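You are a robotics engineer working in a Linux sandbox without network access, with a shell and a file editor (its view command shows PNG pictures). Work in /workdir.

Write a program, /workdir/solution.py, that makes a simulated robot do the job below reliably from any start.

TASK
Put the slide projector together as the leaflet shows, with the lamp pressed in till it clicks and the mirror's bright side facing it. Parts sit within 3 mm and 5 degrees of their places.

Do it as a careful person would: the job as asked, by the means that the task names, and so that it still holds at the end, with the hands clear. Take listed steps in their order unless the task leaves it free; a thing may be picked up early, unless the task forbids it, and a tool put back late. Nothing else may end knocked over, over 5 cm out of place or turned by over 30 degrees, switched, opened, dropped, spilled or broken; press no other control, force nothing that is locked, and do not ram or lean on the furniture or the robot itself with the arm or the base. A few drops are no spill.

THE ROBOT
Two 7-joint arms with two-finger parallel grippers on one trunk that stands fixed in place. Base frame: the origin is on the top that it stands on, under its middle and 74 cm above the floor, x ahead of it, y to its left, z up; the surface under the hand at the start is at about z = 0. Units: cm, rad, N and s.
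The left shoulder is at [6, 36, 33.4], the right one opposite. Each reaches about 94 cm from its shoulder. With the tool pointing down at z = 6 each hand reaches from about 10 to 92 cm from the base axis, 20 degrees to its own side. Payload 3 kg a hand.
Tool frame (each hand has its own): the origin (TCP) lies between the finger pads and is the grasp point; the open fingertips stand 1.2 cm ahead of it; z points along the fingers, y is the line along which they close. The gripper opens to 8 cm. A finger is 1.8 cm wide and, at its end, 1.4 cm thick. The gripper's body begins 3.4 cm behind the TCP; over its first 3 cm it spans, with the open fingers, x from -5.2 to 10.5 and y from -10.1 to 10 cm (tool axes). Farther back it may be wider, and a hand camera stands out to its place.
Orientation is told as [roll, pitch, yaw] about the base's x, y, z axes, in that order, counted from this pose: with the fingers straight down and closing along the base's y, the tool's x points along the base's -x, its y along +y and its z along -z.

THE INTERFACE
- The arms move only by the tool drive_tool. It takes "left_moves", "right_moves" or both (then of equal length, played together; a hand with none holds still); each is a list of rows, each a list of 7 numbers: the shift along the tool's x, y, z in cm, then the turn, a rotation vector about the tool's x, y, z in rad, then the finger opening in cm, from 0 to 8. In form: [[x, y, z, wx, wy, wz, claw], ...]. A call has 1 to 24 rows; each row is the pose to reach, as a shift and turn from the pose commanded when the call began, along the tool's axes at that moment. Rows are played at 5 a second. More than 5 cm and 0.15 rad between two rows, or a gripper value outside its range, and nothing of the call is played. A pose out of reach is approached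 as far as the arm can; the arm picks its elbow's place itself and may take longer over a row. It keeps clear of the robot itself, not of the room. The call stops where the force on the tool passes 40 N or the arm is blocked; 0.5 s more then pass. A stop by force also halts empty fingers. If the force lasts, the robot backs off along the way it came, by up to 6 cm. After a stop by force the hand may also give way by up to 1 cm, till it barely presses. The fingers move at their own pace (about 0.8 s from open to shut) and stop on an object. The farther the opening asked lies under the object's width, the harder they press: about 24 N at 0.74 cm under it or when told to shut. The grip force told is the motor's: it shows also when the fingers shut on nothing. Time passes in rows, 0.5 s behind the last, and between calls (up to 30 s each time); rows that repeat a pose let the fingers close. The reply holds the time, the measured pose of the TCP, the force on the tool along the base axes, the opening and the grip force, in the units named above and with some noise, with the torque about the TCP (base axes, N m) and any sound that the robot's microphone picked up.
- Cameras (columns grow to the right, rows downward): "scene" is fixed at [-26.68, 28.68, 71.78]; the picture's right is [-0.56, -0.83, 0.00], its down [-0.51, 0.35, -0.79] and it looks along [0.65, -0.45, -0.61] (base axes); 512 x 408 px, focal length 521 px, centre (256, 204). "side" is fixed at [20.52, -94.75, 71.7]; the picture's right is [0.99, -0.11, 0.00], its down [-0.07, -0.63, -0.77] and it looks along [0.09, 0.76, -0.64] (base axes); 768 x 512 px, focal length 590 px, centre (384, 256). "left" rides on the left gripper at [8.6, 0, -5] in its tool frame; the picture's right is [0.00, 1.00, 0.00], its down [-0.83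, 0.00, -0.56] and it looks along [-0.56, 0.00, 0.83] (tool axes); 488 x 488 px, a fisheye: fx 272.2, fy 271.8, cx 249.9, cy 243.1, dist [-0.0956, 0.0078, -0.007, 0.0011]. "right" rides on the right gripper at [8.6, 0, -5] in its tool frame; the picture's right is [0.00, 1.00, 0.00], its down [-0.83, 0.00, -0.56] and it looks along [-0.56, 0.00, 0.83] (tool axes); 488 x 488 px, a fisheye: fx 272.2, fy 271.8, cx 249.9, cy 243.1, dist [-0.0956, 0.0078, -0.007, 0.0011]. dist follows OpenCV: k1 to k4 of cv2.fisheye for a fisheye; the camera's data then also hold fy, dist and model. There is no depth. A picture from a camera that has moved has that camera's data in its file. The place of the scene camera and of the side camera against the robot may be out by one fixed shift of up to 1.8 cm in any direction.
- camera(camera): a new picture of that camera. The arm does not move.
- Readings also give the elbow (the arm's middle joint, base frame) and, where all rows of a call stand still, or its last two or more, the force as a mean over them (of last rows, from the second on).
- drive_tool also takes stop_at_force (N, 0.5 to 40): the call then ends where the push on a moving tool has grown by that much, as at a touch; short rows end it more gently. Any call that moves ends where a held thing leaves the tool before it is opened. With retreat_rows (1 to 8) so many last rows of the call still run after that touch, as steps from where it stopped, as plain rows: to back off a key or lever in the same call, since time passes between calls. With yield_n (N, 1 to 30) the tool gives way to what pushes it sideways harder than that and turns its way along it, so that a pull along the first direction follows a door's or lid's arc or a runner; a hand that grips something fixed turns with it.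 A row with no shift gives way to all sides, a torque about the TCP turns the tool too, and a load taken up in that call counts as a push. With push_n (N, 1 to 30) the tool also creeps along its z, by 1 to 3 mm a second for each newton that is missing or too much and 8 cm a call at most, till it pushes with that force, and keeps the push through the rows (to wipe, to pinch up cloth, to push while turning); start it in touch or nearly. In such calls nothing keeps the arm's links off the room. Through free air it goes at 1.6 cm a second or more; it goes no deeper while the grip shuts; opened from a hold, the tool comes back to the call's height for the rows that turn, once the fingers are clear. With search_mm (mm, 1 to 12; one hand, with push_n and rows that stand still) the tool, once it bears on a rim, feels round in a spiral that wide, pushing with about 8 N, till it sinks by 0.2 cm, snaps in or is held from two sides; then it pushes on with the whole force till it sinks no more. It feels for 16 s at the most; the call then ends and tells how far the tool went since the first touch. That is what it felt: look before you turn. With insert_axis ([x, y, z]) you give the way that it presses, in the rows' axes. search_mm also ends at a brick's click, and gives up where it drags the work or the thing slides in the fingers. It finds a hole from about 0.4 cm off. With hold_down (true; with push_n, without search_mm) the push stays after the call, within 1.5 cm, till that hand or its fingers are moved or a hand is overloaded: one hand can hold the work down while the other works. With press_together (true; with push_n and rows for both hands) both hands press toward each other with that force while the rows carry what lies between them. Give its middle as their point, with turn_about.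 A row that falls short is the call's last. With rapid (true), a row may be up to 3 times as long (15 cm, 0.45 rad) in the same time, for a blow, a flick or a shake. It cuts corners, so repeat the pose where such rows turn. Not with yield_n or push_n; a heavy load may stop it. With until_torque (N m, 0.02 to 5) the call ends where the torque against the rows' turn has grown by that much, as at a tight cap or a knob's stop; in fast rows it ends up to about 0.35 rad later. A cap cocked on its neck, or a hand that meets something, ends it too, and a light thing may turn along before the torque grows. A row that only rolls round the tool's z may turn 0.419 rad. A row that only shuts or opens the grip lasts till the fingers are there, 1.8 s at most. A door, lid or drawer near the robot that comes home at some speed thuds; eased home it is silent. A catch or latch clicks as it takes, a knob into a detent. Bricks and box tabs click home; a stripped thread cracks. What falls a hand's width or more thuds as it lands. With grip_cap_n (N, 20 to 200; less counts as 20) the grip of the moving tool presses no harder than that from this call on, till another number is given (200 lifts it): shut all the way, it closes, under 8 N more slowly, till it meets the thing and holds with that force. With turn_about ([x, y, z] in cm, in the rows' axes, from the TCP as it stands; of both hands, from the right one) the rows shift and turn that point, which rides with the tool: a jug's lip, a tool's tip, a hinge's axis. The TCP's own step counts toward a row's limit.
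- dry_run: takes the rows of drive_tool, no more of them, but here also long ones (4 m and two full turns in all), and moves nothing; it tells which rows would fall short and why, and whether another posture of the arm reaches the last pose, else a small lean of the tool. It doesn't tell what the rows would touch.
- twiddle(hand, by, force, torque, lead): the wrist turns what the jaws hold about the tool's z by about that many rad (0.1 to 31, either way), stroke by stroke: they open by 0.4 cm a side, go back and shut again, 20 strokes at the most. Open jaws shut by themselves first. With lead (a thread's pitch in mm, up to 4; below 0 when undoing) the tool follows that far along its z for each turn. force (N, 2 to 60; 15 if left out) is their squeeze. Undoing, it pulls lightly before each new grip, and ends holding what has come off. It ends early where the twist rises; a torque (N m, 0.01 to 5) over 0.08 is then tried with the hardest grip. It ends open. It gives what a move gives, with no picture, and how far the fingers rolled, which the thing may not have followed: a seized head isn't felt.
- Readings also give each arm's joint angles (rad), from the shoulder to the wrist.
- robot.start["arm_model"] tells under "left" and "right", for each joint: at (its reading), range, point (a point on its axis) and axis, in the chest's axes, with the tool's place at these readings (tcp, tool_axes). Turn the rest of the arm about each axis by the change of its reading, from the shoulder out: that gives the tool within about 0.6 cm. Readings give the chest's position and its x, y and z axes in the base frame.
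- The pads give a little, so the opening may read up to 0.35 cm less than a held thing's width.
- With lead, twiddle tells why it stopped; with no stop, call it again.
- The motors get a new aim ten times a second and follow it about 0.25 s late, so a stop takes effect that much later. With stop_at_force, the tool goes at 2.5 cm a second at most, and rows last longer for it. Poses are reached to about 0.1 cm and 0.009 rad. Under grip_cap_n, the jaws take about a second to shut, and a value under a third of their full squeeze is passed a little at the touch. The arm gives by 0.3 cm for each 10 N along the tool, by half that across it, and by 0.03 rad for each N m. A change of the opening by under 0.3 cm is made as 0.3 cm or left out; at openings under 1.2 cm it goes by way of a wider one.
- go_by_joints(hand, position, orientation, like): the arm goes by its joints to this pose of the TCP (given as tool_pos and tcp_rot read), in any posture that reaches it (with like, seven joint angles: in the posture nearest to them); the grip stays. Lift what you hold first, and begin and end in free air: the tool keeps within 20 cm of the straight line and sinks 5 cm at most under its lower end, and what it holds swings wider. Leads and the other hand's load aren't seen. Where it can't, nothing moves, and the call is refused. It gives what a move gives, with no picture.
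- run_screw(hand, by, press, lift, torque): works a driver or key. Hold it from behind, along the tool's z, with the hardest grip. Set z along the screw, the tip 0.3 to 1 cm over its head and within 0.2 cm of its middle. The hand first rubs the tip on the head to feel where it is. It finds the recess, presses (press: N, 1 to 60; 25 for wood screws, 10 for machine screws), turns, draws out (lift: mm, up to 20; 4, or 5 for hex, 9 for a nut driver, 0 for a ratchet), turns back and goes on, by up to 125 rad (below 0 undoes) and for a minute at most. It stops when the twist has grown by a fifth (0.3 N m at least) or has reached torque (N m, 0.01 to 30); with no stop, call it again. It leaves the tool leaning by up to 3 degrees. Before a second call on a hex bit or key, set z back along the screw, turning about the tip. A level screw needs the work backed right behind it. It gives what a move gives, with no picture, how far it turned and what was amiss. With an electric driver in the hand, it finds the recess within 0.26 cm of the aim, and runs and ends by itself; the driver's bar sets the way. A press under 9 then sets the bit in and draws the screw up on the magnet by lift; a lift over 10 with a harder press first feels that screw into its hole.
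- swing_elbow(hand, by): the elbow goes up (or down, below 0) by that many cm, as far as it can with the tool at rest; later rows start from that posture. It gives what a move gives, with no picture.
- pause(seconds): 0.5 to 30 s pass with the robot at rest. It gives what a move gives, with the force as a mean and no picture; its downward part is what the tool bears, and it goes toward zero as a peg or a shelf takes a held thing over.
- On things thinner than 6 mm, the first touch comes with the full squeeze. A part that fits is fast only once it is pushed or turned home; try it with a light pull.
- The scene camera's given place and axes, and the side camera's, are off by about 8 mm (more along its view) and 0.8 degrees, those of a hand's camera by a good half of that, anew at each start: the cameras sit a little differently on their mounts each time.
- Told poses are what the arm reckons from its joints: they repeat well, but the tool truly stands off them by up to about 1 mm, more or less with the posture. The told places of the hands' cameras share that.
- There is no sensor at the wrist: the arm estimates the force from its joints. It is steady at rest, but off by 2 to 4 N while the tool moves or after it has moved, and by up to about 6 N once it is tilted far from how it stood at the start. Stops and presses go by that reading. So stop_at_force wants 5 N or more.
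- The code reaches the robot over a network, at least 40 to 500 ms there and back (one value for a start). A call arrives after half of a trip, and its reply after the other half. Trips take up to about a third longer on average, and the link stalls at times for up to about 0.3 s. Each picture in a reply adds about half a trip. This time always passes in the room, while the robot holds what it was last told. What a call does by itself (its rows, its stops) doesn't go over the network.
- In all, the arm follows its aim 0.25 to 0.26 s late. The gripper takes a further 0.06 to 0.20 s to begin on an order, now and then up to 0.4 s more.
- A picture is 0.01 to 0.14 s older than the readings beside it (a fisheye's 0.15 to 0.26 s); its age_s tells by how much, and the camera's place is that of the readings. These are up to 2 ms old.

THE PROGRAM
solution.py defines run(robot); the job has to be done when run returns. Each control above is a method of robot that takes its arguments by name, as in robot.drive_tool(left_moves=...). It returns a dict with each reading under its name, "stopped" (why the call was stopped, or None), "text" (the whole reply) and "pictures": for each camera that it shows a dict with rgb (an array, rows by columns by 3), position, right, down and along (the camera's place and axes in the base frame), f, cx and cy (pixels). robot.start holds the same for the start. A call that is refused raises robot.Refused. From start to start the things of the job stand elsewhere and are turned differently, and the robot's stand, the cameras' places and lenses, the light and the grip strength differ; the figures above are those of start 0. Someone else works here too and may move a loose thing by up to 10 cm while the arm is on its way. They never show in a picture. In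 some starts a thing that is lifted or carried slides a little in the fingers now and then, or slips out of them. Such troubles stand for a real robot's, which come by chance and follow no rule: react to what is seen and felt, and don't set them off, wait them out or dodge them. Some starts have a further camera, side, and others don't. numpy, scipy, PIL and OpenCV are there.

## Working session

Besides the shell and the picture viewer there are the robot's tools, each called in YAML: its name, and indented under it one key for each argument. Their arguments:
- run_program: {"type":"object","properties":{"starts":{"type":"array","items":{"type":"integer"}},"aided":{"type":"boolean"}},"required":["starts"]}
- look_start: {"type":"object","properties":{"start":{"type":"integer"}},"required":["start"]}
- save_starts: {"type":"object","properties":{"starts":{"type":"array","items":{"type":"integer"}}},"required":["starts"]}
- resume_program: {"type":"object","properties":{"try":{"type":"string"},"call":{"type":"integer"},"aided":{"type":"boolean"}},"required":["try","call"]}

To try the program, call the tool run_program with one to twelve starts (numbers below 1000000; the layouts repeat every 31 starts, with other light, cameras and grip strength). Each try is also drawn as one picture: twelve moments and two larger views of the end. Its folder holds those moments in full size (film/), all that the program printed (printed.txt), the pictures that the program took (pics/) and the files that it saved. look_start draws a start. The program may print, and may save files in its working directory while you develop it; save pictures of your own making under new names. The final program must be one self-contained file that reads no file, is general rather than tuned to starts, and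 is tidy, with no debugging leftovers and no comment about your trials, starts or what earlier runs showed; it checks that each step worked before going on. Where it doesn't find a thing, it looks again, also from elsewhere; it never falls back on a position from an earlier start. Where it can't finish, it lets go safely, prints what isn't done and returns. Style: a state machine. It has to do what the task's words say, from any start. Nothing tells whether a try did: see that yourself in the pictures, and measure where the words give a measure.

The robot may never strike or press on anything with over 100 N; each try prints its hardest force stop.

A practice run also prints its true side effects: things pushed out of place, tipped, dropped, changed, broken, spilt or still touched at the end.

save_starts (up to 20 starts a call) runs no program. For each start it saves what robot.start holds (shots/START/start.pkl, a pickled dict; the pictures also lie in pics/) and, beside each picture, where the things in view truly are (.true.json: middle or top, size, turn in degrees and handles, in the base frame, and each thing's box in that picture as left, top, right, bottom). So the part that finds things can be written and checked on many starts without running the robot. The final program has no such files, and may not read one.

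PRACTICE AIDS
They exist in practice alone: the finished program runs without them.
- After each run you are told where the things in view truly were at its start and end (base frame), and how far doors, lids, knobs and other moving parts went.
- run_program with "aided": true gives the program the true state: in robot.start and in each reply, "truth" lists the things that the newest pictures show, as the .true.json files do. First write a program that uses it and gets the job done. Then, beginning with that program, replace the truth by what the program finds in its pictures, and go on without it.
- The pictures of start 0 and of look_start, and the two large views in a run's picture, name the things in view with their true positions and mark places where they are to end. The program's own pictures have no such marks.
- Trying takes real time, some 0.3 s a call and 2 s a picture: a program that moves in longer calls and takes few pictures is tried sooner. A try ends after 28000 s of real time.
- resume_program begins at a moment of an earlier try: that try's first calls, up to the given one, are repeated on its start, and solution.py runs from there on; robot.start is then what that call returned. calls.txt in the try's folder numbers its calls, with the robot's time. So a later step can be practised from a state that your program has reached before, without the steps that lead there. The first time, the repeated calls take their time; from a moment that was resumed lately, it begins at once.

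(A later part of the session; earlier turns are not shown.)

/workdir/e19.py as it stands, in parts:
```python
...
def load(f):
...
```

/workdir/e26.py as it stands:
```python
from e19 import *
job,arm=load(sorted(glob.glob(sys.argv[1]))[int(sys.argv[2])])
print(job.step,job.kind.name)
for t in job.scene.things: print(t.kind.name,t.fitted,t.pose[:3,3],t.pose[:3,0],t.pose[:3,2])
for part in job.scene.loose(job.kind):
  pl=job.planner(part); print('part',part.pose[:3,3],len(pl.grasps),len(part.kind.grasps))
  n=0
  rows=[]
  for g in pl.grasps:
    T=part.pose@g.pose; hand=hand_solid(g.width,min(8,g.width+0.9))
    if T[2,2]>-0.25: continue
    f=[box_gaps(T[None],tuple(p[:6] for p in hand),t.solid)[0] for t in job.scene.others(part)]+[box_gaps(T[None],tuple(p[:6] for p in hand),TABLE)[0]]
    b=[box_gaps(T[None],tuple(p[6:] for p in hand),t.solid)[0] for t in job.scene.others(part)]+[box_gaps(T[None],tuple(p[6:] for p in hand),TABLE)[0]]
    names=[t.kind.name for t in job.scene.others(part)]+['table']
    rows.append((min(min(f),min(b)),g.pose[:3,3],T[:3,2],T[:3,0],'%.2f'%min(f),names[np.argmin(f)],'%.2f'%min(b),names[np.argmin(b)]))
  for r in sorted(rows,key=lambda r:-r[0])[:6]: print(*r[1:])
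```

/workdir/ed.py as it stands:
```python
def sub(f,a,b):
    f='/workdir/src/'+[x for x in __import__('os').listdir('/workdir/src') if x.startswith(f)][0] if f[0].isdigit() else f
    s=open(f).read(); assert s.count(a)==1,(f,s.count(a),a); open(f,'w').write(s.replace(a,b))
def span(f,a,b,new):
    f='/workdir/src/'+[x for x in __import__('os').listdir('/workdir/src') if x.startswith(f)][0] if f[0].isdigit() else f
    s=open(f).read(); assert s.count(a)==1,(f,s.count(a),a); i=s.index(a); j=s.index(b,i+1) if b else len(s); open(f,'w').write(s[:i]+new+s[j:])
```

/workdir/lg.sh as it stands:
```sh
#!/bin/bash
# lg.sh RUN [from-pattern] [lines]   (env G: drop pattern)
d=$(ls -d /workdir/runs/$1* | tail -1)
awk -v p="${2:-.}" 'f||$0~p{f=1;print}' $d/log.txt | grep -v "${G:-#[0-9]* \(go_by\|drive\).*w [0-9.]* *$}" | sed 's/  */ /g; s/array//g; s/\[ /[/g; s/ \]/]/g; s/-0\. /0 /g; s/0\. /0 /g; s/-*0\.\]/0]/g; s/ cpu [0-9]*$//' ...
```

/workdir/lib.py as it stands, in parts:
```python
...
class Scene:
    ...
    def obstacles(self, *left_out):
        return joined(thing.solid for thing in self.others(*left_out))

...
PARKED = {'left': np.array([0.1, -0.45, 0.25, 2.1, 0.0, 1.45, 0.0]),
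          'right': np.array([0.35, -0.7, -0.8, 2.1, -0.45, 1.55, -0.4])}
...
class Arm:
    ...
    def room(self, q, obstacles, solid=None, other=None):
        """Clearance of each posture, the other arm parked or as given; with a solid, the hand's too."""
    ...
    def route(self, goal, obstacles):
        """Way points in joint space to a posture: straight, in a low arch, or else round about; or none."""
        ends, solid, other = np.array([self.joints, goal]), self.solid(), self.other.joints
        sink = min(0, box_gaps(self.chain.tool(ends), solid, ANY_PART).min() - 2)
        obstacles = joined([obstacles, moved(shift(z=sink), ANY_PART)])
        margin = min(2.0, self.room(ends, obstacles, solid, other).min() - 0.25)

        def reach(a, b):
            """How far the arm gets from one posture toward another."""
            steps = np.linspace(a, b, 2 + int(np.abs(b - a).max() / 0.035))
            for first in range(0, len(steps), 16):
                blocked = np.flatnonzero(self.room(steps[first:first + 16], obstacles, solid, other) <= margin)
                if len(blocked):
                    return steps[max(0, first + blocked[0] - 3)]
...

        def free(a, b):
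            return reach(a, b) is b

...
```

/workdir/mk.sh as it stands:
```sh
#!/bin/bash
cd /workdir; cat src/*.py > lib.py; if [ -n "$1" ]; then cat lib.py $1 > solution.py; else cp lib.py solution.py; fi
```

```bash
cd /workdir && sed -n 735,850p runs/032_start4/log.txt | sed 's/  */ /g; s/array//g; s/\[ /[/g' | cut -c1-170
```

```text
 #475 drive r t921 [55.55 -59.64 3.59] F [-0. 0. 1.] w 4.4 STOP the held thing left the tool; the commanded pose is now the measured one 
TROUBLE the lift was stopped
recover slide carrier cpu 315
 #476 drive r t922 [55.55 -59.65 3.57] F [-0. 0. 1.] w 1.4 
 #477 drive r t925 [55.54 -59.72 14.66] F [-1. 0. 1.] w 0.03 
check_grip slide carrier cpu 315
 #478 drive r t926 [55.55 -59.71 14.64] F [-1. 1. 1.] w 0.03 
 view 74
TROUBLE it has slipped out of the fingers
recover slide carrier cpu 315
 #480 drive r t927 [55.55 -59.72 14.64] F [-1. 0. 2.] w 0.03 
choose slide carrier cpu 315
seek slide carrier cpu 315
 #481 go_by r t930 [59.58 -52.5 19.69] F [-0. -1. 1.] w 0.03 
 #482 drive r t930 [59.58 -52.51 19.7 ] F [-0. -2. 1.] w 0.03 
 view 75
 search slide carrier 0.83 (([57.97, -59.36, 0.35]), ([0.01, -0. , -1. ])) 2s
 #484 go_by r t935 [57.68 -60.56 18.6 ] F [-0. 3. 1.] w 0.03 
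 #485 drive r t936 [57.7 -60.52 18.59] F [-1. 3. 1.] w 0.03 
 view 76
 follow slide carrier True 0.82 0.82 [58.01 -59.35 0.45] tilt 0.00 moved 0.10 0.01
choose slide carrier cpu 319
 move slide carrier right relay w 5.6 [-1.22 0. 2.5 ] [0.72 0. -0.7 ] take [55.52 -59.66 1.66] [0.69 0.09 -0.72] 7.4 put [16. -13.76 5.5 ] [-0. -0.72 -0.7 ] 6.6
approach slide carrier cpu 362
 #487 go_by r t969 [59.76 -58.11 20.74] F [0. 2. 3.] w 0.03 
 #488 go_by r t971 [55.55 -59.65 14.65] F [1. 2. 3.] w 0.03 
 #489 drive r t973 [55.56 -59.65 14.65] F [1. 2. 3.] w 7.4 
 #490 drive r t974 [55.56 -59.66 14.65] F [1. 2. 3.] w 7.4 
 view 77
 follow slide carrier True 0.84 0.84 [58.02 -59.38 0.45] tilt 0.00 moved 0.03 0.00
grasp slide carrier cpu 363
 #493 drive r t975 [55.56 -59.66 14.65] F [1. 2. 3.] w 7.4 
 #494 drive r t980 [55.57 -59.67 3.7 ] F [-0. 2. 3.] w 7.4 
 #495 drive r t982 [55.51 -59.69 1.67] F [0. 2. 3.] w 7.4 
 #496 drive r t985 [55.52 -59.69 1.67] F [0. 2. 3.] w 5.54 
 #497 drive r t986 [55.56 -59.65 3.7 ] F [1. 2. 1.] w 5.54 
 #498 drive r t987 [55.51 -59.68 14.7 ] F [0. 2. 1.] w 5.54 
check_grip slide carrier cpu 363
 #499 drive r t988 [55.52 -59.7 14.69] F [0. 2. 1.] w 5.54 
 view 78
 held True 0.84 0.85 [0. 0.03 -0.03 -0. 0.01 0. ]
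carry slide carrier cpu 364
 #501 go_by r t992 [55.5 -59.71 30.67] F [-0. 2. 1.] w 5.54 
 #502 go_by r t995 [51.99 -22.22 30.9 ] F [1. 1. 1.] w 5.54 
 #503 go_by r t998 [28.94 -8.58 30.38] F [0. 1. 0.] w 5.54 
 #504 go_by r t1001 [16.04 -13.78 34.56] F [-1. -0. 0.] w 4.16 STOP the held thing left the tool; the commanded pose is now the measured one HEARD thud
TROUBLE it has slipped out of the fingers
recover slide carrier cpu 364
 #505 drive r t1002 [16.04 -13.78 34.56] F [-0. -0. 0.] w 1.16 HEARD thud
check_grip slide carrier cpu 364
 #506 drive r t1003 [16.04 -13.78 34.56] F [-0. -0. 0.] w 0.0 
 view 79
TROUBLE it has slipped out of the fingers
recover slide carrier cpu 364
 #508 drive r t1004 [16.04 -13.78 34.56] F [-0. -0. 0.] w 0.0 
choose slide carrier cpu 364
seek slide carrier cpu 364
 #509 go_by r t1007 [38.61 -28.79 42.83] F [-2. -0. 1.] w 0.0 
 #510 go_by r t1010 [37.33 -64.98 48.17] F [0. 1. 2.] w 0.0 
 #511 go_by l t1012 [27.42 -9.55 16.74] F [1. 1. 0.] w 0.0 
 #512 drive l t1013 [27.45 -9.53 16.77] F [1. 1. -0.] w 0.0 
 view 80
 search slide carrier 0.73 (([0.91, -20.13, 0.32]), ([-0.01, 0.01, -1. ])) 1s
 #514 go_by l t1016 [45.64 20.73 49.74] F [-2. -1. 0.] w 0.0 
 #515 go_by r t1018 [38.32 -21.29 33.51] F [0. -1. 2.] w 0.0 
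 #516 go_by r t1020 [8.95 -12.86 15.09] F [0. -1. 1.] w 0.0 
 #517 drive r t1020 [8.96 -12.89 15.07] F [-0. -2. 1.] w 0.0 
 view 81
 follow slide carrier True 0.75 0.75 [1.05 -20.15 0.45] tilt 0.00 moved 0.20 0.01
choose slide carrier cpu 367
 move slide carrier left relay w 5.6 [-1.13 0. 1.5 ] [0.96 0. -0.27] take [1. -18.65 1.58] [0.01 -0.27 -0.96] 7.4 put [57.2 26.22 4.5 ] [0.68 0.68 -0.27] 6.6
approach slide carrier cpu 412
 #519 go_by r t1052 [38.26 -21.24 33.8 ] F [0. 1. 2.] w 0.0 
 #520 go_by r t1054 [37.23 -65.02 48.18] F [-1. 1. 1.] w 0.0 
 #521 go_by l t1056 [35.58 -2.94 31.19] F [-1. 1. -1.] w 0.0 
 REFUSED go_by_joints it found no way there; nothing moved
 #523 go_by l t1057 [23.5 -9.04 22.98] F [0. -0. 1.] w 0.0 
 REFUSED go_by_joints it found no way there; nothing moved
 #525 go_by l t1058 [16.7 -9.98 19.44] F [-1. -1. -0.] w 0.0 
 REFUSED go_by_joints it found no way there; nothing moved
 #527 drive l t1061 [10.05 -9.44 16.38] F [1. -1. 2.] w 0.0 
 REFUSED go_by_joints it found no way there; nothing moved
 REFUSED go_by_joints it found no way there; nothing moved
 REFUSED go_by_joints it found no way there; nothing moved
 #531 drive l t1062 [10.06 -9.45 16.41] F [1. -1. 2.] w 0.0 
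TROUBLE the left arm does not get through
recover slide carrier cpu 413
choose slide carrier cpu 413
 move slide carrier left relay w 5.6 [-1.13 0. 1.5 ] [0.96 0. -0.27] take [1. -18.65 1.58] [0.01 -0.27 -0.96] 7.4 put [57.2 26.22 4.5 ] [0.68 0.68 -0.27] 6.6
approach slide carrier cpu 456
 #532 go_by l t1094 [19.09 -13.03 23.23] F [-3. -1. -1.] w 0.0 
 #533 go_by l t1096 [33.64 -10.12 35.53] F [-2. -1. 2.] w 0.0 
 #534 go_by l t1099 [32.04 -7.89 13.46] F [-2. -3. 3.] w 0.0 STOP the force on the tool passed its limit at 62 N (the readings are from after the stop); th 
TROUBLE the left arm does not get through
recover slide carrier cpu 459
 #535 drive l t1100 [31.98 -7.83 16.67] F [-2. -0. 1.] w 0.0 
choose slide carrier cpu 459
 move slide carrier left relay w 5.6 [-1.13 0. 1.5 ] [0.96 0. -0.27] take [1. -18.65 1.58] [0.01 -0.27 -0.96] 7.4 put [57.2 26.22 4.5 ] [0.68 0.68 -0.27] 6.6
approach slide carrier cpu 501
 #536 go_by l t1131 [39.02 -9.02 24.6 ] F [-2. -1. 2.] w 0.0 
 #537 go_by l t1133 [8.82 -15.82 15.84] F [0. -1. 1.] w 0.0 
 #538 go_by l t1134 [0.96 -18.63 14.6 ] F [0. -0. 0.] w 0.0 
 #539 drive l t1136 [0.97 -18.63 14.59] F [0. -0. -0.] w 7.37 
 #540 drive l t1137 [0.97 -18.63 14.59] F [0. -0. 0.] w 7.37 
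 view 82
 follow slide carrier True 0.78 0.73 [1.1 -20.13 0.45] tilt 0.00 moved 0.05 0.00
grasp slide carrier cpu 502
 #543 drive l t1138 [1.07 -18.66 14.59] F [-1. 0. 0.] w 7.37 
 #544 drive l t1143 [1. -18.64 3.53] F [0. -2. 1.] w 7.37 
 #545 drive l t1145 [1.01 -18.69 1.59] F [0. -1. 1.] w 7.37 
 #546 drive l t1148 [1.03 -18.61 1.59] F [-0. -2. 1.] w 5.54 
 #547 drive l t1148 [1.04 -18.58 3.5 ] F [0. -0. -2.] w 5.54 
 #548 drive l t1150 [1.1 -18.57 14.61] F [0. -1. -2.] w 5.54 
check_grip slide carrier cpu 502
 #549 drive l t1151 [1.1 -18.59 14.58] F [0. -1. -2.] w 5.54 
 view 83
```

```bash
cd /workdir && ls runs/032_start4 | grep -v "^v" ; grep -n "^53[1-5]" runs/032_start4/calls.txt | cut -c1-400; cat src/10_kin.py | sed -n 1,122p
```

```text
calls.txt
film
film.png
log.txt
pics
printed.txt
solution.py
531:531 1132.9 s go_by_joints
532:532 1134.1 s go_by_joints
533:533 1136.0 s drive_tool
534:534 1136.8 s drive_tool
535:535 1136.8 s camera
# --------------------------------------------------------------------------
# The robot's body
# --------------------------------------------------------------------------

TOOL_DOWN = pose(rotation=np.diag([-1.0, 1.0, -1.0]))
HAND_CAMERA = frame((8.6, 0, -5), (-0.5603, 0, 0.8283), EY)

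# Per joint: link length, offset along the joint, twist (modified Denavit-Hartenberg).
LINKS = [(0, 0, 0), (0, 0, -90), (0, 31.6, 90), (8.25, 0, 90), (-8.25, 38.4, -90), (0, 0, 90), (8.8, 20.7, 90)]
JOINT_ZERO = np.array([0, 0, 0, 0, 0, math.pi, math.pi])

# Balls that cover the arm: link, centre in the link's frame, radius.
ARM_BALLS = np.array([
    (0, 0, 0, -30, 7), (0, 0, 0, -24, 7), (0, 0, 0, -18, 7), (0, 0, 0, -12, 6.8),
    (0, 0, -3, -5, 6.2), (0, 0, -7, 0, 6.2),
    (1, 0, 0, 7, 6.2), (1, 0, -6, 3, 6.2), (1, 0, -12, 0, 6.2), (1, 0, -18, 0, 6.2),
    (2, 1, 1, -7, 6.2), (2, 8.25, 5.5, 0, 6), (3, 0, 0, 5.5, 6), (3, -7, 6, 1, 6),
    (3, -8.25, 11, 0, 6), (4, 0, 0, -22, 6), (4, 0, 5, -17, 4.5), (4, 0, 8, -12, 3.6),
    (4, 0, 9, -7, 3.6), (4, 0, 8, 0, 5.2), (4, 0, 3, 0, 5.2), (5, 0, 0, 0.5, 5.2),
    (5, 8.8, 3.5, 0, 5), (5, 8.8, -1.5, 0, 5), (6, 0, 0, -14, 4.8)])


def hand_solid(*openings):
    """The gripper in the tool frame: fingers that sweep through the openings, body, brackets and camera."""
    inner, outer = min(openings) / 2, max(openings) / 2
    fingers = [(-x, x, s * (inner + y0), s * (outer + y1), z0, z1) for s in (-1, 1) for x, y0, y1, z0, z1 in
               ((0.9, 0, 1.45, -0.9, 1.2), (1.05, 0.5, 2.0, -1.9, -0.9), (1.1, 1.0, 2.65, -3.4, -1.9))]
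    body = boxes((-2.1, 2.1, -10.2, 10.2, -7, -3.4), (-3.2, 3.2, -10.4, 10.2, -12.5, -7),
                 (-5.3, -2, -1.9, 1.9, -8.2, -4.3), (3, 8.5, -1, 1, -10, -6),
                 (-4.4, 4.4, -4.4, 9.2, -16, -11.5))
    camera = moved(HAND_CAMERA, boxes((-2, 2, -1.8, 1.8, -3, 0.5)))
    return joined([boxes(*fingers), body, camera])


class Chain:
    """Kinematics of one arm; the methods take stacks of joint vectors."""

    def __init__(self, side, start):
        model = start['arm_model'][side]
        mirror = -1 if side == 'left' else 1
        self.sign = np.array([mirror, 1, mirror, -1, mirror, -1, mirror])
        self.shoulder = np.add(start['chest position'], model['point'][0])
        self.low, self.high = np.array(model['range']).T

    def links(self, q):
        angles = np.asarray(q, float) * self.sign + JOINT_ZERO
        T, frames = pose(self.shoulder), []
        for k, (a, d, alpha) in enumerate(LINKS):
            spin = np.tile(np.eye(4), angles.shape[:-1] + (1, 1))
            spin[..., 0, 0] = spin[..., 1, 1] = np.cos(angles[..., k])
            spin[..., 1, 0] = np.sin(angles[..., k])
            spin[..., 0, 1] = -spin[..., 1, 0]
            ca, sa = math.cos(math.radians(alpha)), math.sin(math.radians(alpha))
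            T = T @ np.array([[1, 0, 0, a], [0, ca, -sa, -sa * d], [0, sa, ca, ca * d], [0, 0, 0, 1]]) @ spin
            frames.append(T)
        return np.stack(frames, -3)

    def tool(self, q):
        return self.links(q)[..., 6, :, :]

    def balls(self, q):
        F = self.links(q)[..., ARM_BALLS[:, 0].astype(int), :, :]
        return np.einsum('...bij,bj->...bi', F[..., :3, :3], ARM_BALLS[:, 1:4]) + F[..., :3, 3]

    def slack(self, q):
        """How far the joints are from their limits."""
        return np.minimum(q - self.low, self.high - q).min(-1)

    def postures(self, T, samples=200):
        """Joint vectors that reach the tool pose, sampled along the last joint."""
        last = np.linspace(self.low[6] + 0.1, self.high[6] - 0.1, samples)
        angle = np.tile(last * self.sign[6] + math.pi, 2)[:, None]
        branch = np.repeat([1.0, -1.0], samples)[:, None]
        x, y, z, p = T[:3].T
        x6 = np.cos(angle) * x - np.sin(angle) * y
        z6 = np.sin(angle) * x + np.cos(angle) * y
        back = self.shoulder - (p - 20.7 * z - 8.8 * x6)
        span = np.linalg.norm(back, axis=1, keepdims=True)
        upper, fore = math.hypot(31.6, 8.25), math.hypot(38.4, 8.25)
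        with np.errstate(invalid='ignore'):
            inner = np.arccos((upper ** 2 + fore ** 2 - span ** 2) / (2 * upper * fore))
            lean = np.arccos((fore ** 2 + span ** 2 - upper ** 2) / (2 * fore * span)) + math.atan2(8.25, 38.4)
            a, b = (back * x6).sum(1, keepdims=True), -(back @ z)[:, None]
            sixth = np.arctan2(a, b) + branch * np.arccos(-span * np.cos(lean) / np.hypot(a, b))
        fourth = math.pi + math.atan2(8.25, 31.6) + math.atan2(8.25, 38.4) - inner
        z5 = np.sin(sixth) * x6 - np.cos(sixth) * z
        z4 = unit(np.cross(back, z5))
        x4 = np.cross(z5, z4)
        fifth = np.arctan2((z6 * x4).sum(1), (z6 * z4).sum(1))
        x3 = np.cos(fourth) * x4 + np.sin(fourth) * z5
        z3 = np.cos(fourth) * z5 - np.sin(fourth) * x4
        found = []
        for s in (1, -1):
            first = np.arctan2(s * z3[:, 1], s * z3[:, 0])
            z2 = np.stack([-np.sin(first), np.cos(first), 0 * first], 1)
            third = np.arctan2((z2 * x3).sum(1), -(z2 * z4).sum(1))
            found.append(np.column_stack([first, s * np.arccos(np.clip(z3[:, 2], -1, 1)), third,
                                          -fourth, fifth, sixth, angle]))
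        q = (np.concatenate(found) - JOINT_ZERO) * self.sign
        middle = (self.low + self.high) / 2
        q = (q[np.isfinite(q).all(1)] - middle + math.pi) % math.tau - math.pi + middle
        return q[self.slack(q) > 0]

    def follow(self, q, poses):
        """Joint vectors along the tool's straight way through the poses, with the least joint motion."""
        path, begin = [], self.tool(q)
        for end in poses:
            distance, angle = gap(begin, end)
            count = max(1, math.ceil(max(distance / 1.5, angle / 0.1)))
            for k in range(1, count + 1):
                goal = between(begin, end, k / count)
                for _ in range(2):
                    F = self.links(q)
                    axes = F[:, :3, 2] * self.sign[:, None]
                    J = np.vstack([np.cross(axes, F[6, :3, 3] - F[:, :3, 3]).T / 30, axes.T])
                    error = np.r_[(goal - F[6])[:3, 3] / 30, untwist(goal @ inv(F[6]))[3:]]
                    q = q + J.T @ np.linalg.solve(J @ J.T + 1e-4 * np.eye(6), error)
                path.append(q)
            begin = end
        return np.array(path) if gap(self.tool(q), begin)[0] < 0.1 else None
```

```bash
cd /workdir && cat > /tmp/e.py <<'EOF'
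import sys; sys.path.insert(0,'/workdir')
from ed import *
span('30','''        margin = min(2.0, self.room(ends''','''        def free(a, b):''','''        at_ends = self.room(ends, obstacles, solid, other) - 0.25

        def reach(a, b):
            """How far the arm gets from one posture toward another; only near a tight end is the margin less."""
            steps = np.linspace(a, b, 2 + int(np.abs(b - a).max() / 0.035))
            for first in range(0, len(steps), 16):
                q = steps[first:first + 16]
                margin = (at_ends + 1.5 * np.linalg.norm(q[:, None] - ends, axis=-1)).min(1, initial=1.75)
                blocked = np.flatnonzero(self.room(q, obstacles, solid, other) <= margin)
                if len(blocked):
                    return steps[max(0, first + blocked[0] - 3)]
            return b

''')
EOF
python /tmp/e.py; ./mk.sh tail.py; cat > e27.py <<'EOF'
# route success between consecutive logged views, old vs new margin
from e19 import *
import collections
C=collections.Counter()
for d in sys.argv[1:]:
  for run in sorted(glob.glob('runs/'+d+'*')):
    fs=sorted(glob.glob(run+'/v*.pkl'))[10:]
    for a,b in zip(fs,fs[1:]):
        A=pickle.load(open(a,'rb')); B=pickle.load(open(b,'rb'))
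        job,arm=load(b)
        q0=A['q'] if A['side']==B['side'] else PARKED[B['side']]
        if np.abs(q0-B['q']).max()<0.3 or 'feel' in a or 'feel' in b or 'inspect' in b: continue
        arm.joints=q0; arm.other.joints=PARKED[arm.other.side]
        t=time.time(); p=arm.route(B['q'],job.scene.obstacles(arm.held)); t=time.time()-t
        C[len(p)]+=1
        if not p or t>5: print(b,len(p),'%.0fs'%t,flush=True)
print(sorted(C.items()))
EOF
OMP_NUM_THREADS=1 timeout 550 python e27.py 031 032
```

```text
[(1, 702), (2, 141), (3, 155), (4, 2), (5, 2)]
```

```bash
cd /workdir && sed -i 's/^SEED=0/SEED=1/' drop_part.py && cat tail.py drop_part.py > tail_d.py && ./mk.sh tail_d.py && python -c "import solution"
```

```text
(no output)
```

run_program:
  starts: [0,1,2,3,5,8,9,10]
  aided: true

```text
start 0: the program ran to its end; ended at 1726 s after 765 calls; force stops 0; side effects: none; picture: runs/033_start0/film.png
truly, at the start (base frame, cm): lamp mirror middle [34.5, 12.5, 4.3], turned -85.0 degrees; condenser lens middle [35.2, 4.6, 4.3], turned -85.0 degrees; heat filter middle [25.6, 11.7, 4.3], turned -85.0 degrees; condenser lens middle [26.3, 3.7, 4.3], turned -85.0 degrees; slide carrier middle [17.3, 2.9, 4.3], turned -85.0 degrees; lens barrel middle [34.7, -40.3, 2.9], turned 0.0 degrees; lamp hood middle [39.7, -53.9, 5.8], turned -161.0 degrees; projector lamp middle [43.3, 9.4, 1.3], turned -129.0 degrees; projector leaflet middle [55.5, -21.5, 13.3], turned -91.0 degrees; projector hood board middle [28.6, -47.5, 1.7], turned -91.0 degrees; projector glass board middle [25.9, 7.7, 1.1], turned -85.0 degrees; projector bed middle [28.7, -20.0, 2.9], turned -90.0 degrees
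truly, at the end (base frame, cm): lamp mirror middle [28.7, -7.8, 5.9], turned -90.0 degrees; condenser lens middle [28.7, -22.2, 5.9], turned -90.0 degrees; heat filter middle [28.7, -18.7, 5.9], turned 90.0 degrees; condenser lens middle [28.7, -15.2, 5.9], turned -90.0 degrees; slide carrier middle [-5.8, -7.0, 2.8], turned -88.0 degrees; lens barrel middle [34.7, -40.3, 2.9], turned 0.0 degrees; lamp hood middle [28.7, -15.1, 7.5], turned -90.0 degrees; projector lamp middle [28.7, -11.4, 5.8], turned -68.0 degrees
truly, parts that move: record player platter turns from 0 (shut) to 360 (open) degrees: -0 at the start, -0 to -0 on the way, -0 at the end; record player stylus lift slides from 0 (shut) to 6 (open) mm: 0 at the start, 0 to 0 on the way, 0 at the end
lamp: it has slipped out of the fingers
lamp: fitted
mirror: it has slipped out of the fingers
mirror: fitted
condenser: fitted
condenser: fitted
heat filter: it has slipped out of the fingers
heat filter: the lift was stopped
heat filter: the jaws missed it
heat filter: fitted
hood: it has slipped out of the fingers
hood: it is no longer where it was
hood: no grasp reaches it
hood: the jaws missed it
hood: fitted
slide carrier: it has slipped out of the fingers
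slide carrier: the arm does not reach that grasp
slide carrier: the jaws missed it
slide carrier: the left arm does not get through
slide carrier: the left arm does not get through
slide carrier: the left arm does not get through
slide carrier: the left arm does not get through
slide carrier: the left arm does not get through
slide carrier: the left arm does not get through
slide carrier: the left arm does not get through
slide carrier: the left arm does not get through
slide carrier: the left arm does not get through
slide carrier: the left arm does not get through
slide carrier: the left arm does not get through
slide carrier: the left arm does not get through
slide carrier: the left arm does not get through
slide carrier: the left arm does not get through
slide carrier: the left arm does not get through
slide carrier: the left arm does not get through
slide carrier: the left arm does not get through
slide carrier: the left arm does not get through
slide carrier: the left arm does not get through
slide carrier: the left arm does not get through
slide carrier: the left arm does not get through
slide carrier: the left arm does not get through
slide carrier: the left arm does not get through
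slide carrier: the left arm does not get through
slide carrier: the left arm does not get through
slide carrier: the left arm does not get through
slide carrier: the left arm does not get through
slide carrier: the left arm does not get through
slide carrier: the left arm does not get through
Not done: slide carrier, lens barrel

start 1: the program ran to its end; ended at 942 s after 485 calls; force stops 0; side effects: none; picture: runs/033_start1/film.png
truly, at the start (base frame, cm): lamp mirror middle [41.8, 17.5, 4.3], turned -88.0 degrees; condenser lens middle [42.0, 9.5, 4.3], turned -88.0 degrees; heat filter middle [32.8, 17.2, 4.3], turned -88.0 degrees; condenser lens middle [33.0, 9.2, 4.3], turned -88.0 degrees; slide carrier middle [24.1, 8.9, 4.3], turned -88.0 degrees; lens barrel middle [26.9, -36.5, 2.9], turned 102.0 degrees; lamp hood middle [42.0, -50.5, 5.8], turned 169.0 degrees; projector lamp middle [17.5, 7.2, 2.0], turned -176.0 degrees; projector leaflet middle [60.4, -14.3, 13.3], turned -92.0 degrees; projector glass board middle [32.9, 13.2, 1.1], turned -88.0 degrees; projector bed middle [33.7, -15.0, 2.9], turned -90.0 degrees; projector hood board middle [31.2, -44.2, 1.7], turned -92.0 degrees
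truly, at the end (base frame, cm): lamp mirror middle [33.7, -2.8, 5.9], turned -90.0 degrees; condenser lens middle [33.6, -17.2, 5.9], turned 90.0 degrees; heat filter middle [33.7, -13.7, 5.9], turned -90.0 degrees; condenser lens middle [33.6, -10.2, 5.9], turned 90.0 degrees; slide carrier middle [27.4, 9.2, 4.3], turned -87.0 degrees; lens barrel middle [26.9, -36.5, 3.0], turned 102.0 degrees; lamp hood middle [48.0, 8.8, 4.7], turned 92.0 degrees; projector lamp middle [33.7, -6.4, 5.8], turned -67.0 degrees
truly, parts that move: record player platter turns from 0 (shut) to 360 (open) degrees: -0 at the start, -0 to -0 on the way, -0 at the end
lamp: it has slipped out of the fingers
lamp: fitted
mirror: it lies otherwise than planned for
mirror: it has slipped out of the fingers
mirror: fitted
condenser: it has slipped out of the fingers
condenser: fitted
condenser: it has slipped out of the fingers
condenser: it is no longer where it was
condenser: fitted
heat filter: fitted
hood: the hand met something on its way down
hood: the hand met something on its way down
hood: it has slipped out of the fingers
hood: it is nowhere to be seen
Not done: hood, slide carrier, lens barrel

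start 2: the program ran to its end; ended at 1180 s after 580 calls; force stops 0; side effects: none; picture: runs/033_start2/film.png
truly, at the start (base frame, cm): lamp mirror middle [40.0, 7.2, 4.3], turned -88.0 degrees; condenser lens middle [40.3, -0.8, 4.3], turned -88.0 degrees; heat filter middle [31.0, 6.8, 4.3], turned -88.0 degrees; condenser lens middle [31.3, -1.1, 4.3], turned -88.0 degrees; slide carrier middle [22.3, -1.5, 4.3], turned -88.0 degrees; lens barrel middle [19.2, -32.3, 2.1], turned 46.0 degrees; lamp hood middle [41.4, -65.9, 5.8], turned -60.0 degrees; projector lamp middle [17.0, 23.6, 1.3], turned -72.0 degrees; projector leaflet middle [60.0, -26.9, 13.3], turned -90.0 degrees; projector glass board middle [31.2, 2.8, 1.1], turned -88.0 degrees; projector bed middle [33.7, -25.0, 2.9], turned -90.0 degrees
truly, at the end (base frame, cm): lamp mirror middle [33.7, -12.8, 5.9], turned -90.0 degrees; condenser lens middle [33.7, -20.2, 5.9], turned -90.0 degrees; heat filter middle [33.7, -23.7, 5.9], turned 90.0 degrees; condenser lens middle [33.7, -27.2, 5.9], turned -90.0 degrees; slide carrier middle [33.7, -31.2, 5.9], turned 90.0 degrees; lens barrel middle [33.8, -36.9, 5.4], turned -90.0 degrees; lamp hood middle [33.6, -20.1, 7.5], turned -90.0 degrees; projector lamp middle [33.7, -16.4, 5.8], turned 34.0 degrees
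truly, parts that move: record player platter turns from 0 (shut) to 360 (open) degrees: -0 at the start, -0 to -0 on the way, -0 at the end
lamp: it has slipped out of the fingers
lamp: fitted
mirror: it lies otherwise than planned for
mirror: it has slipped out of the fingers
mirror: fitted
condenser: it has slipped out of the fingers
condenser: fitted
condenser: it has slipped out of the fingers
condenser: fitted
heat filter: it has slipped out of the fingers
heat filter: fitted
hood: fitted
slide carrier: it has slipped out of the fingers
slide carrier: fitted
lens barrel: it has slipped out of the fingers
lens barrel: fitted
The projector is assembled.

start 3: the program ran to its end; ended at 1337 s after 728 calls; force stops 0; side effects: none; picture: runs/033_start3/film.png
truly, at the start (base frame, cm): lamp mirror middle [42.7, 6.5, 4.3], turned -90.0 degrees; condenser lens middle [42.7, -1.5, 4.3], turned -90.0 degrees; heat filter middle [33.7, 6.5, 4.3], turned -90.0 degrees; condenser lens middle [33.7, -1.5, 4.3], turned -90.0 degrees; slide carrier middle [24.7, -1.5, 4.3], turned -90.0 degrees; lens barrel middle [20.4, -35.9, 2.1], turned -121.0 degrees; lamp hood middle [49.3, -53.9, 5.8], turned 168.0 degrees; projector lamp middle [30.1, 13.4, 1.3], turned 101.0 degrees; projector leaflet middle [61.6, -23.2, 13.3], turned -90.0 degrees; projector glass board middle [33.7, 2.5, 1.1], turned -90.0 degrees; projector bed middle [33.7, -25.0, 2.9], turned -90.0 degrees; projector hood board middle [33.4, -53.8, 1.7], turned -93.0 degrees
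truly, at the end (base frame, cm): lamp mirror middle [33.7, -12.8, 5.9], turned -90.0 degrees; condenser lens middle [33.7, -27.2, 5.9], turned -90.0 degrees; heat filter middle [33.7, -23.7, 5.9], turned -90.0 degrees; condenser lens middle [33.7, -20.2, 5.9], turned -90.0 degrees; slide carrier middle [33.7, -31.2, 5.9], turned -90.0 degrees; lens barrel middle [33.7, -36.9, 5.4], turned -90.0 degrees; lamp hood middle [33.7, -20.2, 7.5], turned -90.0 degrees; projector lamp middle [33.7, -16.4, 5.8], turned 19.0 degrees
truly, parts that move: record player platter turns from 0 (shut) to 360 (open) degrees: -0 at the start, -0 to -0 on the way, -0 at the end
lamp: it has slipped out of the fingers
lamp: fitted
mirror: it has slipped out of the fingers
mirror: fitted
condenser: fitted
condenser: it has slipped out of the fingers
condenser: the jaws missed it
condenser: the jaws missed it
condenser: the jaws missed it
condenser: it does not go in
condenser: it does not go in
condenser: it has shifted in the fingers
condenser: it hung badly and was laid down
condenser: the jaws missed it
condenser: fitted
heat filter: it has slipped out of the fingers
heat filter: fitted
hood: it has slipped out of the fingers
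hood: fitted
slide carrier: fitted
lens barrel: it has slipped out of the fingers
lens barrel: fitted
The projector is assembled.

start 5: the program ran to its end; ended at 1818 s after 621 calls; force stops 0; side effects: none; picture: runs/033_start5/film.png
truly, at the start (base frame, cm): lamp mirror middle [41.9, 6.5, 4.3], turned -88.0 degrees; condenser lens middle [42.1, -1.5, 4.3], turned -88.0 degrees; heat filter middle [32.9, 6.2, 4.3], turned -88.0 degrees; condenser lens middle [33.1, -1.8, 4.3], turned -88.0 degrees; slide carrier middle [24.2, -2.0, 4.3], turned -88.0 degrees; lens barrel middle [20.5, -58.4, 2.9], turned 119.0 degrees; lamp hood middle [46.5, -57.2, 5.8], turned -168.0 degrees; projector lamp middle [25.6, 12.0, 1.6], turned 128.0 degrees; projector bed middle [33.7, -25.0, 2.9], turned -90.0 degrees; projector hood board middle [31.2, -54.0, 1.7], turned -91.0 degrees; projector leaflet middle [61.2, -25.0, 13.3], turned -90.0 degrees; projector glass board middle [33.0, 2.2, 1.1], turned -88.0 degrees
truly, at the end (base frame, cm): lamp mirror middle [33.7, -12.8, 5.9], turned -90.0 degrees; condenser lens middle [33.7, -20.2, 5.9], turned -90.0 degrees; heat filter middle [33.7, -23.7, 5.9], turned -90.0 degrees; condenser lens middle [33.7, -27.2, 5.9], turned -90.0 degrees; slide carrier middle [32.8, -32.5, 5.0], turned -154.0 degrees; lens barrel middle [20.5, -58.4, 2.9], turned 119.0 degrees; lamp hood middle [33.7, -20.0, 7.5], turned -90.0 degrees; projector lamp middle [33.7, -16.4, 5.8], turned 103.0 degrees
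truly, parts that move: record player platter turns from 0 (shut) to 360 (open) degrees: -0 at the start, -0 to -0 on the way, -0 at the end
lamp: the jaws missed it
lamp: it has slipped out of the fingers
lamp: fitted
mirror: it has slipped out of the fingers
mirror: fitted
condenser: it has slipped out of the fingers
condenser: fitted
condenser: no grasp reaches it
condenser: fitted
heat filter: it has slipped out of the fingers
heat filter: fitted
hood: fitted
slide carrier: it has slipped out of the fingers
slide carrier: no grasp reaches it
slide carrier: no grasp reaches it
slide carrier: no grasp reaches it
slide carrier: no grasp reaches it
slide carrier: no grasp reaches it
slide carrier: no grasp reaches it
slide carrier: no grasp reaches it
slide carrier: no grasp reaches it
slide carrier: no grasp reaches it
slide carrier: no grasp reaches it
slide carrier: no grasp reaches it
slide carrier: no grasp reaches it
slide carrier: no grasp reaches it
slide carrier: no grasp reaches it
slide carrier: no grasp reaches it
slide carrier: no grasp reaches it
slide carrier: no grasp reaches it
slide carrier: no grasp reaches it
slide carrier: no grasp reaches it
slide carrier: no grasp reaches it
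slide carrier: no grasp reaches it
slide carrier: no grasp reaches it
slide carrier: no grasp reaches it
slide carrier: no grasp reaches it
slide carrier: no grasp reaches it
slide carrier: no grasp reaches it
Not done: slide carrier, lens barrel

start 8: the program ran to its end; ended at 1001 s after 529 calls; force stops 0; side effects: none; picture: runs/033_start8/film.png
truly, at the start (base frame, cm): lamp mirror middle [42.0, 16.8, 4.3], turned -88.0 degrees; condenser lens middle [42.2, 8.8, 4.3], turned -88.0 degrees; heat filter middle [33.0, 16.5, 4.3], turned -88.0 degrees; condenser lens middle [33.3, 8.5, 4.3], turned -88.0 degrees; slide carrier middle [24.3, 8.3, 4.3], turned -88.0 degrees; lens barrel middle [16.1, -20.7, 2.1], turned -172.0 degrees; lamp hood middle [39.6, -49.6, 5.9], turned -54.0 degrees; projector lamp middle [42.7, 26.4, 1.3], turned 171.0 degrees; projector leaflet middle [61.0, -15.7, 13.3], turned -90.0 degrees; projector bed middle [33.7, -15.0, 2.9], turned -90.0 degrees; projector hood board middle [33.5, -47.0, 1.7], turned -88.0 degrees; projector glass board middle [33.1, 12.5, 1.1], turned -88.0 degrees
truly, at the end (base frame, cm): lamp mirror middle [33.7, -2.8, 5.9], turned -90.0 degrees; condenser lens middle [33.7, -10.2, 5.9], turned -90.0 degrees; heat filter middle [33.7, -13.7, 5.9], turned 90.0 degrees; condenser lens middle [33.7, -17.2, 5.9], turned -90.0 degrees; slide carrier middle [33.7, -21.2, 5.9], turned -90.0 degrees; lens barrel middle [33.7, -26.9, 5.4], turned -90.0 degrees; lamp hood middle [33.7, -10.0, 7.5], turned -90.0 degrees; projector lamp middle [33.7, -6.4, 5.8], turned -4.0 degrees
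truly, parts that move: record player platter turns from 0 (shut) to 360 (open) degrees: -0 at the start, -0 to -0 on the way, -0 at the end
lamp: the jaws missed it
lamp: it has slipped out of the fingers
lamp: it hung badly and was laid down
lamp: fitted
mirror: fitted
condenser: fitted
condenser: fitted
heat filter: it has slipped out of the fingers
heat filter: fitted
hood: fitted
slide carrier: it has slipped out of the fingers
slide carrier: fitted
lens barrel: fitted
The projector is assembled.

start 9: the program ran to its end; ended at 1906 s after 738 calls; force stops 0; side effects: none; picture: runs/033_start9/film.png
truly, at the start (base frame, cm): lamp mirror middle [32.7, 6.5, 4.3], turned -90.0 degrees; condenser lens middle [32.7, -1.5, 4.3], turned -90.0 degrees; heat filter middle [23.7, 6.5, 4.3], turned -90.0 degrees; condenser lens middle [23.7, -1.5, 4.3], turned -90.0 degrees; slide carrier middle [14.7, -1.5, 4.3], turned -90.0 degrees; lens barrel middle [9.3, -21.5, 2.2], turned 104.0 degrees; lamp hood middle [29.7, -61.9, 5.8], turned 54.0 degrees; projector lamp middle [35.0, -9.1, 1.3], turned 20.0 degrees; projector leaflet middle [51.3, -23.1, 13.3], turned -90.0 degrees; projector hood board middle [21.9, -54.6, 1.7], turned -84.0 degrees; projector glass board middle [23.7, 2.5, 1.1], turned -90.0 degrees
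truly, at the end (base frame, cm): lamp mirror middle [23.7, -12.7, 5.9], turned -90.0 degrees; condenser lens middle [23.5, -27.2, 5.9], turned -91.0 degrees; heat filter middle [23.6, -23.6, 5.9], turned 90.0 degrees; condenser lens middle [23.7, -20.1, 5.9], turned -90.0 degrees; slide carrier middle [23.5, -31.1, 5.9], turned -90.0 degrees; lens barrel middle [23.4, -36.9, 5.4], turned -91.0 degrees; lamp hood middle [23.6, -20.1, 7.5], turned -91.0 degrees; projector lamp middle [23.7, -16.3, 5.8], turned 24.0 degrees
truly, parts that move: record player platter turns from 0 (shut) to 360 (open) degrees: -0 at the start, -0 to -0 on the way, 0 at the end
lamp: it has slipped out of the fingers
lamp: fitted
mirror: fitted
condenser: it has slipped out of the fingers
condenser: fitted
condenser: it has slipped out of the fingers
condenser: fitted
heat filter: fitted
hood: it has slipped out of the fingers
hood: fitted
slide carrier: it has slipped out of the fingers
slide carrier: it is no longer where it was
slide carrier: it has slipped out of the fingers
slide carrier: it does not go in
slide carrier: it does not go in
slide carrier: fitted
lens barrel: it has slipped out of the fingers
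lens barrel: the lift was stopped
lens barrel: fitted
The projector is assembled.

start 10: the program ran to its end; ended at 305 s after 175 calls; force stops 0; side effects: none; picture: runs/033_start10/film.png
truly, at the start (base frame, cm): lamp mirror middle [42.7, 6.5, 4.3], turned -90.0 degrees; condenser lens middle [42.7, -1.5, 4.3], turned -90.0 degrees; heat filter middle [33.7, 6.5, 4.3], turned -90.0 degrees; condenser lens middle [33.7, -1.5, 4.3], turned -90.0 degrees; slide carrier middle [24.7, -1.5, 4.3], turned -90.0 degrees; lens barrel middle [45.2, -35.9, 2.1], turned 96.0 degrees; lamp hood middle [36.7, -63.2, 5.8], turned 50.0 degrees; projector lamp middle [17.5, -13.3, 1.3], turned 59.0 degrees; projector leaflet middle [60.2, -25.0, 13.3], turned -90.0 degrees; projector hood board middle [33.1, -56.8, 1.7], turned -85.0 degrees; projector glass board middle [33.7, 2.5, 1.1], turned -90.0 degrees; projector bed middle [33.7, -25.0, 2.9], turned -90.0 degrees
truly, at the end (base frame, cm): lamp mirror middle [42.7, 6.5, 4.3], turned -90.0 degrees; condenser lens middle [42.7, -1.5, 4.3], turned -90.0 degrees; heat filter middle [33.7, 6.5, 4.3], turned -90.0 degrees; condenser lens middle [33.7, -1.5, 4.3], turned -90.0 degrees; slide carrier middle [24.7, -1.5, 4.3], turned -90.0 degrees; lens barrel middle [45.2, -35.9, 2.1], turned 96.0 degrees; lamp hood middle [36.7, -63.2, 5.8], turned 50.0 degrees; projector lamp middle [33.7, -16.4, 5.9], turned -42.0 degrees
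survey: the bed does not fit the pictures
lamp: it has slipped out of the fingers
lamp: it is nowhere to be seen
Not done: lamp, mirror, condenser, condenser, heat filter, hood, slide carrier, lens barrel
```

```bash
cd /workdir && ./lg.sh 033_start10 . 70 | cut -c1-220; python dr.py 033_start1 | cut -c1-250 | tail -3;  python dr.py 033_start5 | cut -c1-250 | tail -1
```

```text
survey lamp
 view 0
 view 1
 view 2
 view 3
 search leaflet 0.59 (([50.53, -24.82, 0.02]), ([1., 0., 0])) 2s
 search bed 0.48 (([65.88, -16.92, 0.06]), ([1., 0., 0])) 2s
calibrate lamp
 view 4
 view 5
 view 6
 view 7
 view 8
 view 9
TROUBLE the bed does not fit the pictures
recover lamp
survey lamp
 view 10
 view 11
 view 12
 view 13
 search leaflet 0.48 (([51.68, -25.41, 0.04]), ([1. , 0.05, 0])) 2s
 search bed 0.47 (([33.48, -24.25, 0.02]), ([0., -1., 0])) 3s
calibrate lamp
 view 14
 view 15
 view 16
 view 17
 view 18
 view 19
 bed [33.67 -25.02 0.02] -1.5699 [([-0.07, 0.18, 0.55, 0 , 0 , 0]), ([0.11, -0.13, -0.77, 0 , 0 , 0])]
take_stock lamp
 search hood 0.60 (([36.73, -63.21, 4.8]), ([0.65, 0.76, 0])) 3s
 search mirror 0.48 (([42.66, 6.65, 3.65]), ([-0.01, 1. , 0.02])) 1s
 search heat filter 0.59 (([33.64, 6.65, 3.7]), ([-0.02, 1. , 0.03])) 1s
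 search slide carrier 0.67 (([24.61, -1.45, 3.68]), ([0 , 1. , 0.02])) 1s
 search condenser 0.39 (([42.68, -1.44, 3.64]), ([-0.01, 1. , 0.01])) 2s
 search condenser 0.34 (([33.64, -1.48, 3.63]), ([-0.03, 1. , 0.01])) 2s
 search glass board 0.58 (([33.63, 2.47, -0.02]), ([1., 0., 0])) 1s
 search hood board 0.63 (([33.1 , -56.96, 0]), ([1. , 0.09, 0])) 2s
 search lens barrel 0.55 (([45.22, -36.1 , 2.09]), ([-0.09, 1. , -0.02])) 2s
 search lamp 0.57 (([17.41, -13.34, 1.25]), ([0.86, -0.51, 0.01])) 2s
choose lamp
 move lamp left final w 2.5 [-0.43 0 1.2] [0.71 0 -0.71] take [18.44 -13.95 1.69] [-0.61 0.36 -0.71] 4.3 put [34.05 -16.64 7.01] [-0.61 0.35 -0.71] 3.5
approach lamp
 view 20
 follow slide carrier True 0.68 0.67 [24.72 -1.43 3.8] tilt 0.00 moved 0.16 0.01
 follow lamp True 0.59 0.59 [17.46 -13.27 1.3] tilt 0.00 moved 0.10 0.01
grasp lamp
check_grip lamp
 view 21
 held True 0.56 0.56 [0.09 -0.01 -0.11 0 0 0]
carry lamp
check_grip lamp
DROP lamp [33.85 -16.44 16.32]
 #103 drive l t179 [34.12 -16.62 17.47] F [-2. 2. 0] w 4.49 HEARD thud
 view 22
TROUBLE it has slipped out of the fingers
recover lamp
choose lamp
seek lamp
 view 23
 search lamp 0.35 (([33.67, -3.15, 8.14]), ([-0.01, -0.3 , 0.95])) 1s
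 view 24
 follow lamp False 0.25 0.30 [33.67 -3.15 8.14] tilt 0.30 moved 0.00 0.00
 view 25
 search lamp 0.00 False 1s
 view 26
 bright -1.00
 follow mirror True 0.58 0.58 [42.66 6.5 3.8] tilt 0.00 moved 0.21 3.14
start1 condenser z16 v40 [] found 9 views 13 {'it is no longer': 1}
start1 hood z17 v61 [([48.0, 8.8, 4.7], 92.0, 171)] found None views 17 {'it is nowhere to': 1}
start10 lamp z16 v22 [] found None views 17 {'it is nowhere to': 1}
start5 slide carrier z17 v63 [([32.8, -32.5, 5.0], -154.0, 75)] found None views 52 {'no grasp reaches it': 26}
```

```bash
cd /workdir && cat raw.py; export OMP_NUM_THREADS=1; python e26.py 'runs/033_start5/v*seek*' -1 | tail -12; grep "follow slide" runs/033_start5/log.txt | tail -12; ls runs/033_start5/v* | tail -3;  ls runs/033_start1/v* | sed -n 58,66p
```

```text
# raw.py RUN name "sel" ... : raw crops round the true place of a part
from rp import *
ims=[]; R=int(os.environ.get('R',75)); SC=int(os.environ.get('S',2))
a=sys.argv[1:]
for run,where,sel in zip(a[0::3],a[1::3],a[2::3]):
    A,V=load(rundir(run),eval(sel))
    for v in V:
        im=overlay(v,[t for t in v.things if t.kind.grasps and not t.fitted] if os.environ.get('O') else [],SC,(np.array(eval(where),float),R)); cv2.putText(im,'%s %d %s'%(run[-3:],v.n,v.tag),(5,18),0,.6,(255,255,0),2); ims.append(im)
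save('view/sheet.png',grid(ims,max(1,1800//ims[0].shape[1])))
mirror True [ 33.6  -12.82   5.41] [ 0. -1.  0.] [-0.  0.  1.]
condenser True [ 33.61 -20.22   5.42] [ 0. -1.  0.] [-0.  0.  1.]
condenser True [ 33.62 -27.22   5.42] [ 0. -1.  0.] [-0.  0.  1.]
heat filter True [ 33.61 -23.72   5.42] [ 0. -1.  0.] [-0.  0.  1.]
slide carrier False [ 32.71 -31.75   4.94] [-0.06 -0.01 -1.  ] [-0.02 -1.    0.01]
part [ 32.71 -31.75   4.94] 266 280
[-1.23  0.    1.5 ] [-0.04  0.53 -0.85] [0.05 0.85 0.53] 0.07 bed 2.04 bed
[-1.23  0.    1.5 ] [-0.04  0.53 -0.85] [-0.05 -0.85 -0.53] 0.07 bed 2.04 bed
[-1.22  0.    1.5 ] [-0.03  0.69 -0.72] [0.05 0.72 0.69] -0.02 bed 1.28 bed
[-1.22  0.    1.5 ] [-0.03  0.69 -0.72] [-0.05 -0.72 -0.69] -0.02 bed 1.28 bed
[-0.93  0.    1.5 ] [-0.06 -0.01 -1.  ] [-0.02 -1.    0.01] 0.05 bed -0.11 hood
[-1.13  0.    1.5 ] [-0.05  0.26 -0.97] [0.03 0.97 0.26] -0.14 bed 1.81 hood
      follow slide carrier True 0.52 0.46 [ 32.75 -31.99   4.75] tilt 0.58 moved 0.60 0.57
      follow slide carrier True 0.71 0.33 [ 32.72 -31.96   4.93] tilt 0.57 moved 0.21 0.54
      follow slide carrier True 0.50 0.46 [ 32.75 -32.     4.75] tilt 0.58 moved 0.66 0.57
      follow slide carrier True 0.67 0.32 [ 32.79 -31.96   5.03] tilt 0.58 moved 0.25 0.49
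      follow slide carrier True 0.51 0.47 [ 32.75 -31.99   4.74] tilt 0.58 moved 0.63 0.57
      follow slide carrier True 0.69 0.33 [ 32.73 -31.96   4.97] tilt 0.58 moved 0.22 0.51
      follow slide carrier True 0.51 0.48 [ 32.77 -32.01   4.72] tilt 0.58 moved 0.63 0.57
      follow slide carrier True 0.73 0.33 [ 32.74 -31.95   4.96] tilt 0.56 moved 0.17 0.48
      follow slide carrier True 0.52 0.46 [ 32.76 -32.     4.78] tilt 0.58 moved 0.69 0.59
      follow slide carrier True 0.73 0.34 [ 32.73 -31.95   4.96] tilt 0.55 moved 0.24 0.48
      follow slide carrier True 0.51 0.46 [ 32.75 -32.     4.77] tilt 0.58 moved 0.70 0.58
      follow slide carrier True 0.72 0.33 [ 32.71 -31.95   4.94] tilt 0.55 moved 0.20 0.50
runs/033_start5/v112_seek.pkl
runs/033_start5/v113_seek.pkl
runs/033_start5/v114_seek.pkl
runs/033_start1/v057_approach.pkl
runs/033_start1/v058_approach.pkl
runs/033_start1/v059_approach.pkl
runs/033_start1/v060_checkgrip.pkl
runs/033_start1/v061_seek.pkl
runs/033_start1/v062_seek.pkl
runs/033_start1/v063_seek.pkl
runs/033_start1/v064_seek.pkl
runs/033_start1/v065_seek.pkl
```

```bash
cd /workdir && export OMP_NUM_THREADS=1; O=1 R=70 S=2 python raw.py 033_start5 "32.8,-32.5,5" "[112,113,114]" 033_start1 "48,8.8,4.7" "[61,62]" 033_start10 "33.7,-16.4,6" "[23,25]" 033_start1 "42,-50.5,5.8" "[57,58,59]"; ./lg.sh 033_start1 "choose hood" 40 | cut -c1-200
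```

```text
(no output)
```

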